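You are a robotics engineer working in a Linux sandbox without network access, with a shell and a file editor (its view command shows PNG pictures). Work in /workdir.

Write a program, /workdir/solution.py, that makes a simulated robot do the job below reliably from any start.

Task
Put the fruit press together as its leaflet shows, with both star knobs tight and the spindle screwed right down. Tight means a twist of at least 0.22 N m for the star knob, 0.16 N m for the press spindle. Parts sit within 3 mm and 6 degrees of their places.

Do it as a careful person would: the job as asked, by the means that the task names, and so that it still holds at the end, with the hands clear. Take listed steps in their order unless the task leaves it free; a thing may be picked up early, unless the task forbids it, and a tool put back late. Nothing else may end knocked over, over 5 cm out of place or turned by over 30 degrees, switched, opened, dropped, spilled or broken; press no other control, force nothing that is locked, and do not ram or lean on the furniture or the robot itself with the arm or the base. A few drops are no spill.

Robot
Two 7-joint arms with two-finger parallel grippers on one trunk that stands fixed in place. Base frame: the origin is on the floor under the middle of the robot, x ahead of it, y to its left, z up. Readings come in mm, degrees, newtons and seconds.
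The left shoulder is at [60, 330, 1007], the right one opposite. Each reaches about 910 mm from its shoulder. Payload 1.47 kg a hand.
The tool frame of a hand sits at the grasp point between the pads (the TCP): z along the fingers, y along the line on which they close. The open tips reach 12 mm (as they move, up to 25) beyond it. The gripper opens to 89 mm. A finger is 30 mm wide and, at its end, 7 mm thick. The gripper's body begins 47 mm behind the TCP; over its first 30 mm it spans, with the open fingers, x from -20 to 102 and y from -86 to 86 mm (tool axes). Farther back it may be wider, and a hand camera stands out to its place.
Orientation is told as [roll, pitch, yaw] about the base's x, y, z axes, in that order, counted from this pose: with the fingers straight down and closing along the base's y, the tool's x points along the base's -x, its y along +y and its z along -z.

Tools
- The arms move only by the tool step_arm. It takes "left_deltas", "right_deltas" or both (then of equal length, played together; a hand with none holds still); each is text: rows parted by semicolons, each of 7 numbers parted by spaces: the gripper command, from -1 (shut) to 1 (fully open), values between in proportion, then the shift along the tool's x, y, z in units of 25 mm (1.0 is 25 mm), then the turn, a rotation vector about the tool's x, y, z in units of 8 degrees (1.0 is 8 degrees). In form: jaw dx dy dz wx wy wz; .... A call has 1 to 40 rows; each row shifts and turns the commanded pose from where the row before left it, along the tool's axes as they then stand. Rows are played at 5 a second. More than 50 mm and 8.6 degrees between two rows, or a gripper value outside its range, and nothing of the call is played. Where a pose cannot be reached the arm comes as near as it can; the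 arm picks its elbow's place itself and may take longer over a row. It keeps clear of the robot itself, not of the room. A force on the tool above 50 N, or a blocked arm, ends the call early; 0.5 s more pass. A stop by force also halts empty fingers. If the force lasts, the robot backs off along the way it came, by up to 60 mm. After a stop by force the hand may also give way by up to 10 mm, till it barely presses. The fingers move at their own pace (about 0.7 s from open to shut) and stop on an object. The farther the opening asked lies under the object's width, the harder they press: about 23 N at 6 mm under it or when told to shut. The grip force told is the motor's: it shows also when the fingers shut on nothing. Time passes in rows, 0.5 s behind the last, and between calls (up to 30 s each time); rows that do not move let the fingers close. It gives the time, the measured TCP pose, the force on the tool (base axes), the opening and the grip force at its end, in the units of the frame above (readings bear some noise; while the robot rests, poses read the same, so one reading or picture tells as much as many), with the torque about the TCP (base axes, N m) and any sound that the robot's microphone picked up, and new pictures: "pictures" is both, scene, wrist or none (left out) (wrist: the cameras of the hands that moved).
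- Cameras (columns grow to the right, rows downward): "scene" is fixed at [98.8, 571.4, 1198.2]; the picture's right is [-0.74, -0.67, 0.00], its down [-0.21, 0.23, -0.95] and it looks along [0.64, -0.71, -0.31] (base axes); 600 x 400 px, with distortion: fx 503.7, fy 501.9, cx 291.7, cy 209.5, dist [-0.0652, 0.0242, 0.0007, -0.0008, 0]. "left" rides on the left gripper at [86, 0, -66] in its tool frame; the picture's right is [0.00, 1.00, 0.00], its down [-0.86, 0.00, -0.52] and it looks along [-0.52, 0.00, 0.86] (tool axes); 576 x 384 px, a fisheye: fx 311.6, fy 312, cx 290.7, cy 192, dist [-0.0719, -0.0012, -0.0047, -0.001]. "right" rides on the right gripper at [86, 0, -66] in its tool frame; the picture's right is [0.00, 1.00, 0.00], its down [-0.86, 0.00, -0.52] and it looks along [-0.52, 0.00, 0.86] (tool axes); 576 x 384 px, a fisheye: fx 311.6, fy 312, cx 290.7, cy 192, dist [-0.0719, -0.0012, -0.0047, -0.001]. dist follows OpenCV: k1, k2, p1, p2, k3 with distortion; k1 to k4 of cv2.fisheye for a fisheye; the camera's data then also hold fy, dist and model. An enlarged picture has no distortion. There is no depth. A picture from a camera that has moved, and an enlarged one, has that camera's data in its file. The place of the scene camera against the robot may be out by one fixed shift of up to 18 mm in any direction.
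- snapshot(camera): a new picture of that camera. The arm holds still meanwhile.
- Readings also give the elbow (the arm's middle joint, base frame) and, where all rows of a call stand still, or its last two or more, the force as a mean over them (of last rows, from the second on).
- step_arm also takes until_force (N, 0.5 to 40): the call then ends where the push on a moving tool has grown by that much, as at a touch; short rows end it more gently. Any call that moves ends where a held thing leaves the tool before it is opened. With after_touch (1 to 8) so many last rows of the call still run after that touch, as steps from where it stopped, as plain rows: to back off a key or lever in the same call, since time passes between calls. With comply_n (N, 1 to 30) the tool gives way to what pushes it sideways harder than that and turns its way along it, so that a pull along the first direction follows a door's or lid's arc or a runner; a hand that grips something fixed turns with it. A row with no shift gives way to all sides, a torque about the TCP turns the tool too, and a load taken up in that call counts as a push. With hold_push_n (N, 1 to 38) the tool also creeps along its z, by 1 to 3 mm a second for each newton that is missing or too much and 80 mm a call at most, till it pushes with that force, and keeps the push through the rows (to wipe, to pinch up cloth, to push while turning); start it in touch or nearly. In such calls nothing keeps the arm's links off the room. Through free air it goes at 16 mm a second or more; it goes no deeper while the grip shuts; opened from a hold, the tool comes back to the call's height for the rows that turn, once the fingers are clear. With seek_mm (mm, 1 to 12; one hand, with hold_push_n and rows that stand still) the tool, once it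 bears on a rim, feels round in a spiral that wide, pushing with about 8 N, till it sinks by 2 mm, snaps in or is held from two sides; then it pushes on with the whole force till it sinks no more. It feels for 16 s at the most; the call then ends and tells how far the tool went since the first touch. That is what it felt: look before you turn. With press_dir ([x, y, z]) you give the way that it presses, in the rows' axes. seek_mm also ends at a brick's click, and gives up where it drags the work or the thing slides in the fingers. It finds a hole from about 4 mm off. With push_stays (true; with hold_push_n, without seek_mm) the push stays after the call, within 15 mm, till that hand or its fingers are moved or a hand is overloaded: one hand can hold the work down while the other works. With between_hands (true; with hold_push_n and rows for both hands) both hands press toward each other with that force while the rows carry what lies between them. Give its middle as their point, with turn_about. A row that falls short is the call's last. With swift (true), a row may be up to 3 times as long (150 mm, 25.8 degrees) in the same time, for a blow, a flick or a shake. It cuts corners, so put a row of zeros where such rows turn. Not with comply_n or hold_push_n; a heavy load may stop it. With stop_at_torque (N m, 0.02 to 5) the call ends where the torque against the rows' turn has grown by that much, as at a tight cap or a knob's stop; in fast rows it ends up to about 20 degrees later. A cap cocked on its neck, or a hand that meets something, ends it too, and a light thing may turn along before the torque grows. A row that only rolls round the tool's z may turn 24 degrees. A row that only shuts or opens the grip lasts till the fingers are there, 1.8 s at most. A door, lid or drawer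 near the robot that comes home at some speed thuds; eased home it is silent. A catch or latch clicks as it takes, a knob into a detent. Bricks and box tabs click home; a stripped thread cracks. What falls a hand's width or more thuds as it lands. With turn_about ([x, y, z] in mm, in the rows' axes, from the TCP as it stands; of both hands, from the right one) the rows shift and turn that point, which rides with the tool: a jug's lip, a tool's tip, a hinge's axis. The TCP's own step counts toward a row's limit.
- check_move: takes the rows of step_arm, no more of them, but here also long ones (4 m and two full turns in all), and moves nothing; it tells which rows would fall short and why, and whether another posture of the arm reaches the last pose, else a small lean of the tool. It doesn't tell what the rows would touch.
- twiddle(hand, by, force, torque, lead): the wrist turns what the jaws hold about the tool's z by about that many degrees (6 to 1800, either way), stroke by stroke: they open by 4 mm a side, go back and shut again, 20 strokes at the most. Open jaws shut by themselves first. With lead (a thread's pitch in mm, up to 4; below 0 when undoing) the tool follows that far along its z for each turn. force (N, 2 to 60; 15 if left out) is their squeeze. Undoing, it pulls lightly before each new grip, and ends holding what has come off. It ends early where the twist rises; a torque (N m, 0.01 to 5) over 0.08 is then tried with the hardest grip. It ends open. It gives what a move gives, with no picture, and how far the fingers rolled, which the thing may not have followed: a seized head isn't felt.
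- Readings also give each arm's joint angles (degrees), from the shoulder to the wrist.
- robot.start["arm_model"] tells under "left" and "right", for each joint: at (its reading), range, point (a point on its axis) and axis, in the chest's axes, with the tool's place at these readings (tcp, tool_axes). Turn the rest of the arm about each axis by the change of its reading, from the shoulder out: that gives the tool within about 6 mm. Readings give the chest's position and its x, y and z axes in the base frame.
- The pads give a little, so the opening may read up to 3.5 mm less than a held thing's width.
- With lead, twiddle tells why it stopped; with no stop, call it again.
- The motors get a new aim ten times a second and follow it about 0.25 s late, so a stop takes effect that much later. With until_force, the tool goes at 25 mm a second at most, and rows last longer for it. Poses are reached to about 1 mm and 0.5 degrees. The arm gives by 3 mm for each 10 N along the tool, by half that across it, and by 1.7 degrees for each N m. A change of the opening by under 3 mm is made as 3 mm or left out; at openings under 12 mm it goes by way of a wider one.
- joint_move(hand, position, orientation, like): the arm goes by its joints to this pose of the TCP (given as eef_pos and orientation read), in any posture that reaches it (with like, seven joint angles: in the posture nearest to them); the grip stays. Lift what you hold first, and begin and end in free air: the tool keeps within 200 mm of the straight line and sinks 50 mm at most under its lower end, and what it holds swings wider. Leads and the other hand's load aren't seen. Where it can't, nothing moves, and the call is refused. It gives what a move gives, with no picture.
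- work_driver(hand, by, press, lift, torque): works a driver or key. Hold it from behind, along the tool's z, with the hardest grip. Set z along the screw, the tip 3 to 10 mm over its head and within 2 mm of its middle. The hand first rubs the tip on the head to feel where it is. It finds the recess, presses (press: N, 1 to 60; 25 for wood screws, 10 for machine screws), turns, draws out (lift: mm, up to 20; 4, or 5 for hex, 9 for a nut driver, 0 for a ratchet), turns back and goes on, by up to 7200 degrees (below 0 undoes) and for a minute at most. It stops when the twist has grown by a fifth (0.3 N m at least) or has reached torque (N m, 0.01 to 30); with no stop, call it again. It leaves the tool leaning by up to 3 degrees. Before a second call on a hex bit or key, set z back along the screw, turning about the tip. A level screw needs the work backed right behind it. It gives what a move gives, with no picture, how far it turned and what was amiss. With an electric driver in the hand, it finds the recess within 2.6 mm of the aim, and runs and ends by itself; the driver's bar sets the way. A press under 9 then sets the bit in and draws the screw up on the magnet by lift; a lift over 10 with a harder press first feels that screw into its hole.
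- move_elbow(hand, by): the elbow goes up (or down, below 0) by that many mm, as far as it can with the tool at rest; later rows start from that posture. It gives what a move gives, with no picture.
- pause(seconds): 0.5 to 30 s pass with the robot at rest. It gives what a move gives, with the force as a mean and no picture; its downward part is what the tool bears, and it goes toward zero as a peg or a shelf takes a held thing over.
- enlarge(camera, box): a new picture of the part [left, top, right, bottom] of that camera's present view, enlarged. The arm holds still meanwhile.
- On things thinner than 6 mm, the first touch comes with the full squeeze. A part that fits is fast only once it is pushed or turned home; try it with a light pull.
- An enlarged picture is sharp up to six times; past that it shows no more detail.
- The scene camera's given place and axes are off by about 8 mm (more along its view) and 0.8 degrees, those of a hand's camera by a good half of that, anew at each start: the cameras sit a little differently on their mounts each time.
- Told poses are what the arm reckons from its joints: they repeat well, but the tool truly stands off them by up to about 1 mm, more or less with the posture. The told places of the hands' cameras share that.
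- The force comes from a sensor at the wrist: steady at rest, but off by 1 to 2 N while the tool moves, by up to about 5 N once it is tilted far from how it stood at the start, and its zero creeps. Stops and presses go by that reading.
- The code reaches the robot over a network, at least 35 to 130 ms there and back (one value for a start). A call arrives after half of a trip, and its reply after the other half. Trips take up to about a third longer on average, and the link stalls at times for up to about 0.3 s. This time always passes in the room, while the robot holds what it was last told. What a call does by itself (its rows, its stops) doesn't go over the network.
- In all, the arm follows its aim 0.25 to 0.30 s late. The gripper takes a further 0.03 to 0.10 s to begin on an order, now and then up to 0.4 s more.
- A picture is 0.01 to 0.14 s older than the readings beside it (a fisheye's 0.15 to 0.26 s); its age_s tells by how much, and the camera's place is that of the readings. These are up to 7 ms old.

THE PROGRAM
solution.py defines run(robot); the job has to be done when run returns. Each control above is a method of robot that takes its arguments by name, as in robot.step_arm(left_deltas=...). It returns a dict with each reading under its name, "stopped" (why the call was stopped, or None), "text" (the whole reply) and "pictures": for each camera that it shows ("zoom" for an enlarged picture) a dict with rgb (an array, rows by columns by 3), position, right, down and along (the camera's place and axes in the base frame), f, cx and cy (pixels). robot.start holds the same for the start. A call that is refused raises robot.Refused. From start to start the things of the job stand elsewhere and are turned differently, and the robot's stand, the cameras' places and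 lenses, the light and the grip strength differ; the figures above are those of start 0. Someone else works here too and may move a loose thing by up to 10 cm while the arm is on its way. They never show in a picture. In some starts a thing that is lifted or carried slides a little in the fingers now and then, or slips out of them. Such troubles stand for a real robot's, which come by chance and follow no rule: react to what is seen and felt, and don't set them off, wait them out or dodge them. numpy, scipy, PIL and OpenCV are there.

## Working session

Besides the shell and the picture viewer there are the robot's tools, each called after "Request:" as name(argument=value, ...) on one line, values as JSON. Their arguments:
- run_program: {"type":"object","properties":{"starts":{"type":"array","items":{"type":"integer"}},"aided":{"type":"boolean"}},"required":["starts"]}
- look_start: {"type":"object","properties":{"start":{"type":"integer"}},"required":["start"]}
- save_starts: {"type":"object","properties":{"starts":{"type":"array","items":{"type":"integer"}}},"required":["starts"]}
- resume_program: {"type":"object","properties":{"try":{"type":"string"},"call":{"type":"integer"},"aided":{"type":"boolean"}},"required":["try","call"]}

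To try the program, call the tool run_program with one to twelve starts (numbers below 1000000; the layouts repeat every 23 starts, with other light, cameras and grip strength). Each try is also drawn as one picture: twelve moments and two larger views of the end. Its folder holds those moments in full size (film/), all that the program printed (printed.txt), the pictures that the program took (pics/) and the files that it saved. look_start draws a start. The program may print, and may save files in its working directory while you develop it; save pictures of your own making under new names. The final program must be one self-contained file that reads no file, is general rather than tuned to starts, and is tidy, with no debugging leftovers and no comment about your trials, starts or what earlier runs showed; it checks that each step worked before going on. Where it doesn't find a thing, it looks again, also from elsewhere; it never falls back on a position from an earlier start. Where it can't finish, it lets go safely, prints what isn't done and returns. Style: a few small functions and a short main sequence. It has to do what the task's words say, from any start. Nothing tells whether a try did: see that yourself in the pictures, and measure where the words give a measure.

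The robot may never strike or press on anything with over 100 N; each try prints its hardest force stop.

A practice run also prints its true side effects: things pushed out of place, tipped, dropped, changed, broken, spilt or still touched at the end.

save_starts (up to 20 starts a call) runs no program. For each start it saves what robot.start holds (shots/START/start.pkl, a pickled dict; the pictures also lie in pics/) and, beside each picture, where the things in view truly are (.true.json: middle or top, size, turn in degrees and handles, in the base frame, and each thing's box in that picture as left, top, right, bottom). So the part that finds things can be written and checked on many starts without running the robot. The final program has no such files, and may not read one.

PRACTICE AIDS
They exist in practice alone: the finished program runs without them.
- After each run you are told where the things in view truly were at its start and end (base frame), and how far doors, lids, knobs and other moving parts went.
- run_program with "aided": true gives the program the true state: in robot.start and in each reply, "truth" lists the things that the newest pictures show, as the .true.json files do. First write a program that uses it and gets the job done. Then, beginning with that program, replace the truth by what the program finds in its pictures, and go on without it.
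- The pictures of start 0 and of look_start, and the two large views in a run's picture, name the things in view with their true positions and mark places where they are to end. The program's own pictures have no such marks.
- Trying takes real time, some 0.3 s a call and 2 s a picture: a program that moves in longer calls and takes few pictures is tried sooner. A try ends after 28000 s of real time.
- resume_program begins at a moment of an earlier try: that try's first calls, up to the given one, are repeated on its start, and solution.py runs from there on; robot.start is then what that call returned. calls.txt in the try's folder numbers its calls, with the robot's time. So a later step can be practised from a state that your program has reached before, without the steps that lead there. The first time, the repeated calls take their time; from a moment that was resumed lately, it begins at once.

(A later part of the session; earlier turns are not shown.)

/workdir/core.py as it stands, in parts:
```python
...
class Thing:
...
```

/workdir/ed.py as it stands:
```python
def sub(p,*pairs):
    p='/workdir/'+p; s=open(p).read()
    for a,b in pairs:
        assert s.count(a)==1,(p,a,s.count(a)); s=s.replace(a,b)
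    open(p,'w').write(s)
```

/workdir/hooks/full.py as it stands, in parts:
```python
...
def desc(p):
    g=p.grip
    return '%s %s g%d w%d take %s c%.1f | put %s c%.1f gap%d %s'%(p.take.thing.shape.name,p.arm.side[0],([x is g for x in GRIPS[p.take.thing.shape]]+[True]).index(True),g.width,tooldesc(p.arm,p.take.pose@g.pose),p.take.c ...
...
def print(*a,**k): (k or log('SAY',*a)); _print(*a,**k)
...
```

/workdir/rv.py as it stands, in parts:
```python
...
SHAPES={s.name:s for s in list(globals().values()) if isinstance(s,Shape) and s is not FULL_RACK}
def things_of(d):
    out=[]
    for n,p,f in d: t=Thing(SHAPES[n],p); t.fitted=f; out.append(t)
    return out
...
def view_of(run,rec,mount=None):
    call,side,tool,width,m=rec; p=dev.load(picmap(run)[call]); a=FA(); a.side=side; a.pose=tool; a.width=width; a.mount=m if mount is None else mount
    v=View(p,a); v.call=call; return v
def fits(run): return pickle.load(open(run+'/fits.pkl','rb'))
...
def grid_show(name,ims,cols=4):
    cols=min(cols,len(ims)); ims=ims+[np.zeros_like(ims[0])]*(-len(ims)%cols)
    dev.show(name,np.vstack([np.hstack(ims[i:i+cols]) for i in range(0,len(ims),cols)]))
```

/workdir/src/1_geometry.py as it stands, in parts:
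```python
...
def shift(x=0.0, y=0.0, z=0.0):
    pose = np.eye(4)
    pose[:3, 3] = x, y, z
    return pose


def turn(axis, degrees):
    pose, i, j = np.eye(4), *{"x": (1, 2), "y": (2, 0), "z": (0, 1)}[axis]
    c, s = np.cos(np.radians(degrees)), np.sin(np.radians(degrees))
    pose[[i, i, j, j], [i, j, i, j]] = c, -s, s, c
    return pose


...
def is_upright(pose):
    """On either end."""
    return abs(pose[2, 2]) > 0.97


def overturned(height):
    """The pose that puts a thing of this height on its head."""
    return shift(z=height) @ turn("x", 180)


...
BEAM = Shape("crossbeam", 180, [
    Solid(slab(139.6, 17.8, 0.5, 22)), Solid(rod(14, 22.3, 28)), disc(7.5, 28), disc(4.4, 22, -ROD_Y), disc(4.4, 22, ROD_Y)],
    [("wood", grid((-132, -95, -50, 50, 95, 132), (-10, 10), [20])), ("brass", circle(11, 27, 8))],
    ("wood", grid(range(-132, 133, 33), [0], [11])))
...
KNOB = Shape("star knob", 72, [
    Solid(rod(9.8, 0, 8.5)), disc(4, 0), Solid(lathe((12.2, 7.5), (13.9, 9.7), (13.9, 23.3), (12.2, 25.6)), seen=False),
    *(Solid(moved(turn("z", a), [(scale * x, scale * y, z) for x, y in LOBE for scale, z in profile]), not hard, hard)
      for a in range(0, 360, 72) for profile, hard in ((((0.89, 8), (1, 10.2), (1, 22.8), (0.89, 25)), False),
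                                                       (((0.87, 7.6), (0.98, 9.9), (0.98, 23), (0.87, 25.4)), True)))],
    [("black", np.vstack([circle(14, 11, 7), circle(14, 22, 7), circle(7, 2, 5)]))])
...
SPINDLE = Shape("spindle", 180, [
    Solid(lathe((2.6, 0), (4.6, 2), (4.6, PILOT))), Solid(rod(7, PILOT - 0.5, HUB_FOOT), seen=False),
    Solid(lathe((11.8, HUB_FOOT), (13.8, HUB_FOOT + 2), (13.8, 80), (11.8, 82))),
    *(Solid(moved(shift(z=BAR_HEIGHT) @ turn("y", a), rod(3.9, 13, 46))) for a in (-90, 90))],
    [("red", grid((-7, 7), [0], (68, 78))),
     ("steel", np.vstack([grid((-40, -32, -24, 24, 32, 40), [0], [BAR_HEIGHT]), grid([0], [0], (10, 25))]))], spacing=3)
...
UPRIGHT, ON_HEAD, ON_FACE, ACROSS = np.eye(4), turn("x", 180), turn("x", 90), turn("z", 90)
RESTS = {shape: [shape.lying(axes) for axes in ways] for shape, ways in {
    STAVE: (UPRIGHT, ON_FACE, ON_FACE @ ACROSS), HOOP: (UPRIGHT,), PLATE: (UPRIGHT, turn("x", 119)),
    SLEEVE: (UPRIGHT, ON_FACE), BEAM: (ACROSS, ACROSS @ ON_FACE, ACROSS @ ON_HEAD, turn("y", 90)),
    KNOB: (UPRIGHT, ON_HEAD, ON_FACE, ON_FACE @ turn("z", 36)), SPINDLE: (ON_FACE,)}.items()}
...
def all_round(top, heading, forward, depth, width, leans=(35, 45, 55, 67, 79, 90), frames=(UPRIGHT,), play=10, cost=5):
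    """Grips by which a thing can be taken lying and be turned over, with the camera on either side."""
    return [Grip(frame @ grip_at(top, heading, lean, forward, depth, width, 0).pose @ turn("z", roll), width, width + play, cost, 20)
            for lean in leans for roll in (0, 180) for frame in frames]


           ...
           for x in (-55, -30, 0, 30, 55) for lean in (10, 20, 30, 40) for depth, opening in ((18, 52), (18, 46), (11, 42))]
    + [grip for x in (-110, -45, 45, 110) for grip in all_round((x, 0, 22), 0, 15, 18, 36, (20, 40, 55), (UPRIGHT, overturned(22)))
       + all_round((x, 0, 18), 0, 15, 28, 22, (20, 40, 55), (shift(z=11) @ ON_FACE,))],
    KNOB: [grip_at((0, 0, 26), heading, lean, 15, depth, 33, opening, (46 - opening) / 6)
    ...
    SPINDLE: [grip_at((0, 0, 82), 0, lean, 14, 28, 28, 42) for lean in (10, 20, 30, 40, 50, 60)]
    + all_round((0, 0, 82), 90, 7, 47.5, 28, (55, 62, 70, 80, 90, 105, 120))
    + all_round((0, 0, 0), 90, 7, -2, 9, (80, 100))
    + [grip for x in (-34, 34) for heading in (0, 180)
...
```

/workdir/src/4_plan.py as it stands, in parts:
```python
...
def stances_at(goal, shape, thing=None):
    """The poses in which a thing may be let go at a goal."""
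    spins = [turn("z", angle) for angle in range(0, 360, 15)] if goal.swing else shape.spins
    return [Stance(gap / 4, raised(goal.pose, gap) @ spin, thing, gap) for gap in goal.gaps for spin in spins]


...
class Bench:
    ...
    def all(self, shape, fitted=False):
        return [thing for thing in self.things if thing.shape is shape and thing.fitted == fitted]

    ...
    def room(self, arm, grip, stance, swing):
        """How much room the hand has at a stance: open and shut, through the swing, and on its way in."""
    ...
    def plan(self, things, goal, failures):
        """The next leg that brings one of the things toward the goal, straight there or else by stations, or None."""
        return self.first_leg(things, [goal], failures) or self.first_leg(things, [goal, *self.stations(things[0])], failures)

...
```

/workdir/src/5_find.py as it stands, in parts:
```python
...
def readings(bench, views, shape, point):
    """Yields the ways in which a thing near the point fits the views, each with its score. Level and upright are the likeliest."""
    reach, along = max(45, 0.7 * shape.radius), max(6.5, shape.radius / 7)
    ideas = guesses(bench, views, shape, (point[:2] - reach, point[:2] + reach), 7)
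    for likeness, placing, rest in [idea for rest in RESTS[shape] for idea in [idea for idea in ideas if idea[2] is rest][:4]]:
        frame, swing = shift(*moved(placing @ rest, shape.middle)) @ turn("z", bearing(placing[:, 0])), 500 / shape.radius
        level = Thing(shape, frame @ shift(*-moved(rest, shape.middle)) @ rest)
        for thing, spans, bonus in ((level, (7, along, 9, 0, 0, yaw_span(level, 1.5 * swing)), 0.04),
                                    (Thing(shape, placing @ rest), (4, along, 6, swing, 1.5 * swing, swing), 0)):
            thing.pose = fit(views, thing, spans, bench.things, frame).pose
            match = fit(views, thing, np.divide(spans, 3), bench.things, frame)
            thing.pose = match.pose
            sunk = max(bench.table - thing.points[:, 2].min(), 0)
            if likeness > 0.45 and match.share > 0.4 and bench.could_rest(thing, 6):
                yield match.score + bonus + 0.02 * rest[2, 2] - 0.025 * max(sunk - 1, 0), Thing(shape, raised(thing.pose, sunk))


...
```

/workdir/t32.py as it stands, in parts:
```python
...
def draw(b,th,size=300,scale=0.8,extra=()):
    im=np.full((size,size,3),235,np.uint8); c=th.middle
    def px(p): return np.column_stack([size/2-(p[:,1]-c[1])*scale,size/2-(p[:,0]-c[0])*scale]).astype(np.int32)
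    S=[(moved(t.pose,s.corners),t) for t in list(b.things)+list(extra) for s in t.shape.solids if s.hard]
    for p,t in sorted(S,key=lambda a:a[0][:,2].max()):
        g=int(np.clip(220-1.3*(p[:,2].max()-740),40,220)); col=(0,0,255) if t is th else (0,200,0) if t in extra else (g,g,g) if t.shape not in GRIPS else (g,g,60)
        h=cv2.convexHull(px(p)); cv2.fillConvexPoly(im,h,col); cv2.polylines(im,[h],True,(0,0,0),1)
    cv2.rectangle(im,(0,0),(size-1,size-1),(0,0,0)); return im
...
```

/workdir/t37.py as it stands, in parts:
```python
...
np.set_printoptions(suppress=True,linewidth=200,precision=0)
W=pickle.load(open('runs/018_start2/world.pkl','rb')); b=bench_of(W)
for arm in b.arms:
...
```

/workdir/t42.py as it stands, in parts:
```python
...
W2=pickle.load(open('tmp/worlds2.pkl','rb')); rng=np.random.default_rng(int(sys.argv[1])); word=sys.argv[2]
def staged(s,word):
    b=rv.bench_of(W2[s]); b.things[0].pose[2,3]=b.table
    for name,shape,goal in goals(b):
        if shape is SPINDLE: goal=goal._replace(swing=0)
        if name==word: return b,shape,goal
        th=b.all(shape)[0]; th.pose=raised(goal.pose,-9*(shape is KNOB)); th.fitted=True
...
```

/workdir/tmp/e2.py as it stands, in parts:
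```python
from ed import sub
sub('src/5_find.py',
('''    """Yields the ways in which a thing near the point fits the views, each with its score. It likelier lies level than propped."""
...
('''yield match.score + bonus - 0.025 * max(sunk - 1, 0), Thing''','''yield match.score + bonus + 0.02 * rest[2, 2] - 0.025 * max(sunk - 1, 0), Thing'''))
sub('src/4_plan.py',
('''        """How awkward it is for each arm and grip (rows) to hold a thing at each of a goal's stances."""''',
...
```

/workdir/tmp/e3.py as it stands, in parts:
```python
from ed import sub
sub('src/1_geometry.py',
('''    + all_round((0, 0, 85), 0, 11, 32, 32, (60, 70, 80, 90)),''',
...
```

View /workdir/tmp/f.png

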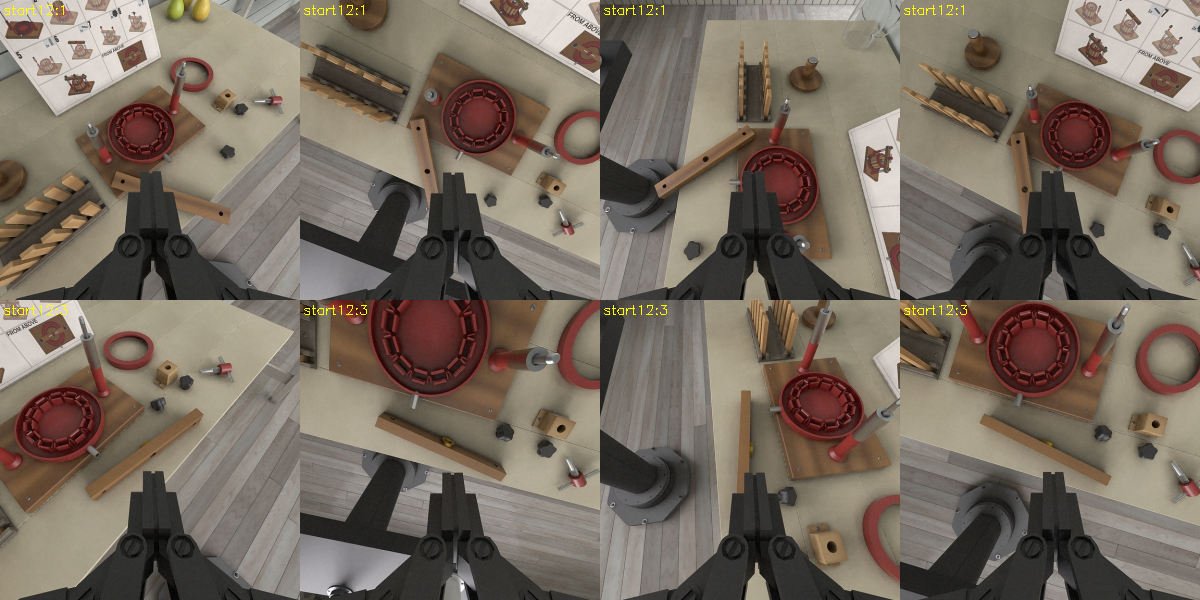

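```bash
cd /workdir && export OMP_NUM_THREADS=1 OPENBLAS_NUM_THREADS=1; python - <<'E'
from rv import *
ims=[]
for run,lo,hi in (('runs/020_start7',195,200),('runs/020_start12',250,256),('runs/020_start17',139,143),('runs/020_start17',153,158),('runs/020_start15',148,153),('runs/018_start2',581,586)):
  for f in fits(run):
    if len(f['views'])==1 and lo<=f['views'][0][0]<=hi and f['shape']=='spindle':
        v=view_of(run,f['views'][0]); im=cv2.resize(draw(v,[Thing(SHAPES[f['shape']],f['after'])],things_of(f['others'])),(480,480),interpolation=cv2.INTER_AREA)
        cv2.putText(im,'%s %d %s %.2f'%(run[-3:],v.call,f['shape'],f['score']),(4,16),0,.55,(255,255,0),1); ims.append(im); break
grid_show('f',ims[:6],3)
E
```

```text
(no output)
```

View /workdir/tmp/f.png

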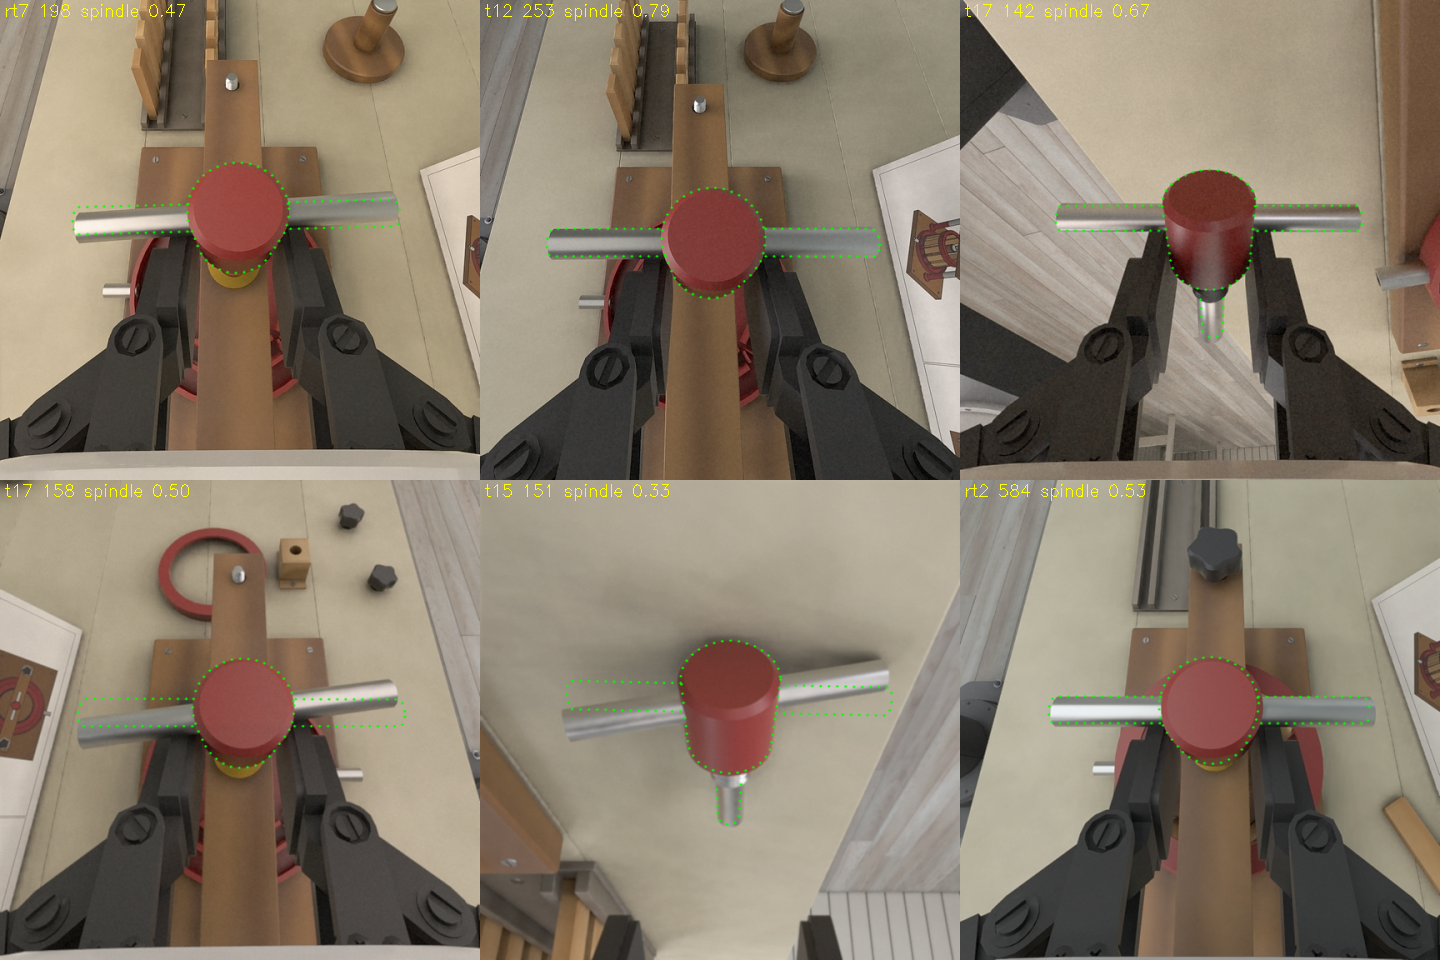

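```bash
cd /workdir && export OMP_NUM_THREADS=1 OPENBLAS_NUM_THREADS=1; cat > tmp/e4.py <<'E'
from ed import sub
sub('src/1_geometry.py',
('''    + all_round((0, 0, 82), 90, 7, 47.5, 28, (55, 62, 70, 80, 90, 105, 120))
''','''    + [grip for lean, depth in ((55, 47), (68, 46.6), (80, 46), (90, 44.6), (105, 43.5), (120, 44.2)) for forward in (10, 7)
       for grip in all_round((0, 0, 82), 90, forward, depth, 28, (lean,), cost=15 - forward + abs(lean - 80) / 8)]
'''),
('''    + [grip for x in (-110, -45, 45, 110) for grip in all_round((x, 0, 22), 0, 15, 18, 36, (20, 40, 55), (UPRIGHT, overturned(22)))
       + all_round((x, 0, 18), 0, 15, 28, 22, (20, 40, 55), (shift(z=11) @ ON_FACE,))],''',
'''    + [grip for x in (-110, -45, 45, 110) for top, depth, width, frames in (
        (22, 18, 36, (UPRIGHT, overturned(22))), (18, 28, 22, (shift(z=11) @ ON_FACE,)))
       for grip in all_round((x, 0, top), 0, 15, depth, width, (20, 40, 55), frames, cost=3 + abs(x) / 15)],'''))
sub('src/4_plan.py',
('''range(0, 360, 15)] if goal.swing else shape.spins''','''range(0, 360, 15)] if goal.host and shape in (KNOB, SPINDLE) else shape.spins'''))
sub('src/5_find.py',
('''    for likeness, placing, rest in [idea for rest in RESTS[shape] for idea in [idea for idea in ideas if idea[2] is rest][:4]]:
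''','''    ideas = [idea for rest in RESTS[shape] for idea in [idea for idea in ideas if idea[2] is rest][:4]]
    ideas += [(likeness, placing @ turn("z", 180), rest) for likeness, placing, rest in ideas if shape is BEAM and not is_upright(rest)]
    for likeness, placing, rest in ideas:
'''))
E
PYTHONPATH=. python tmp/e4.py; python build.py spy full drop; cat > t45.py <<'E'
"""spindle legs for all layouts"""
from t42 import *
for s in list(W2)[int(sys.argv[1])::2]:
    b,shape,goal=staged(s,'spind'); th=b.all(shape)[0]; b.active=b.arms[0]; t0=time.time(); print(s,'up' if is_upright(th.pose) else 'ly',end=' ')
    for n in range(4):
        p=b.plan([th],goal,[])
        if not p: print('NONE'); break
        print('   '*(n>0),desc(p).replace('CAMLOW','L').replace('camup',''),'room %.1f %.1f'%(b.room(p.arm,p.grip,p.take,0),b.room(p.arm,p.grip,p.put,0)),flush=True); th.pose=p.put.pose; b.active=p.arm
        if p.goal is goal: break
E
python t45.py 0 > tmp/a0.txt & python t45.py 1 > tmp/a1.txt; wait; cat tmp/a0.txt tmp/a1.txt | cut -c1-170
```

```text
Traceback (most recent call last):
  File "/workdir/t45.py", line 2, in <module>
    from t42 import *
  File "/workdir/t42.py", line 3, in <module>
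    W2=pickle.load(open('tmp/worlds2.pkl','rb')); rng=np.random.default_rng(int(sys.argv[1])); word=sys.argv[2]
                                                                                                    ~~~~~~~~^^^
IndexError: list index out of range
Traceback (most recent call last):
  File "/workdir/t45.py", line 2, in <module>
    from t42 import *
  File "/workdir/t42.py", line 3, in <module>
    W2=pickle.load(open('tmp/worlds2.pkl','rb')); rng=np.random.default_rng(int(sys.argv[1])); word=sys.argv[2]
                                                                                                    ~~~~~~~~^^^
IndexError: list index out of range
```

```bash
cd /workdir; export OMP_NUM_THREADS=1 OPENBLAS_NUM_THREADS=1; ls; wc -l src/*; cat tmp/e4.py; cat t45.py
```

```text
ba.py
ba_base.py
ba_f.py
ba_knob.py
ba_parts.py
base0.py
base1.py
build.py
cal1.py
cal2.py
cal3.py
cases.py
cfg.py
core.py
data.py
dev.py
ed.py
ev.sh
hooks
jl.sh
lg.sh
mk_searches.py
mont.py
pics
runs
rv.py
shots
smoke.py
solution.py
src
st.py
start0
sv.py
sv2.py
t1.py
t10.py
t11.py
t12.py
t13.py
t14.py
t15.py
t16.py
t17.py
t18.py
t19.py
t2.py
t20.py
t21.py
t22.py
t23.py
t24.py
t25.py
t26.py
t27.py
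t28.py
t29.py
t3.py
t30.py
t31.py
t32.py
t33.py
t34.py
t35.py
t36.py
t37.py
t38.py
t39.py
t4.py
t40.py
t41.py
t42.py
t43.py
t44.py
t45.py
t5.py
t6.py
t7.py
t8.py
t9.py
t_fit.py
tmp
  384 src/1_geometry.py
  149 src/2_arm.py
  237 src/3_vision.py
  332 src/4_plan.py
  181 src/5_find.py
  275 src/6_handle.py
   73 src/7_main.py
 1631 total
from ed import sub
sub('src/1_geometry.py',
('''    + all_round((0, 0, 82), 90, 7, 47.5, 28, (55, 62, 70, 80, 90, 105, 120))
''','''    + [grip for lean, depth in ((55, 47), (68, 46.6), (80, 46), (90, 44.6), (105, 43.5), (120, 44.2)) for forward in (10, 7)
       for grip in all_round((0, 0, 82), 90, forward, depth, 28, (lean,), cost=15 - forward + abs(lean - 80) / 8)]
'''),
('''    + [grip for x in (-110, -45, 45, 110) for grip in all_round((x, 0, 22), 0, 15, 18, 36, (20, 40, 55), (UPRIGHT, overturned(22)))
       + all_round((x, 0, 18), 0, 15, 28, 22, (20, 40, 55), (shift(z=11) @ ON_FACE,))],''',
'''    + [grip for x in (-110, -45, 45, 110) for top, depth, width, frames in (
        (22, 18, 36, (UPRIGHT, overturned(22))), (18, 28, 22, (shift(z=11) @ ON_FACE,)))
       for grip in all_round((x, 0, top), 0, 15, depth, width, (20, 40, 55), frames, cost=3 + abs(x) / 15)],'''))
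sub('src/4_plan.py',
('''range(0, 360, 15)] if goal.swing else shape.spins''','''range(0, 360, 15)] if goal.host and shape in (KNOB, SPINDLE) else shape.spins'''))
sub('src/5_find.py',
('''    for likeness, placing, rest in [idea for rest in RESTS[shape] for idea in [idea for idea in ideas if idea[2] is rest][:4]]:
''','''    ideas = [idea for rest in RESTS[shape] for idea in [idea for idea in ideas if idea[2] is rest][:4]]
    ideas += [(likeness, placing @ turn("z", 180), rest) for likeness, placing, rest in ideas if shape is BEAM and not is_upright(rest)]
    for likeness, placing, rest in ideas:
'''))
"""spindle legs for all layouts"""
from t42 import *
for s in list(W2)[int(sys.argv[1])::2]:
    b,shape,goal=staged(s,'spind'); th=b.all(shape)[0]; b.active=b.arms[0]; t0=time.time(); print(s,'up' if is_upright(th.pose) else 'ly',end=' ')
    for n in range(4):
        p=b.plan([th],goal,[])
        if not p: print('NONE'); break
        print('   '*(n>0),desc(p).replace('CAMLOW','L').replace('camup',''),'room %.1f %.1f'%(b.room(p.arm,p.grip,p.take,0),b.room(p.arm,p.grip,p.put,0)),flush=True); th.pose=p.put.pose; b.active=p.arm
        if p.goal is goal: break
```

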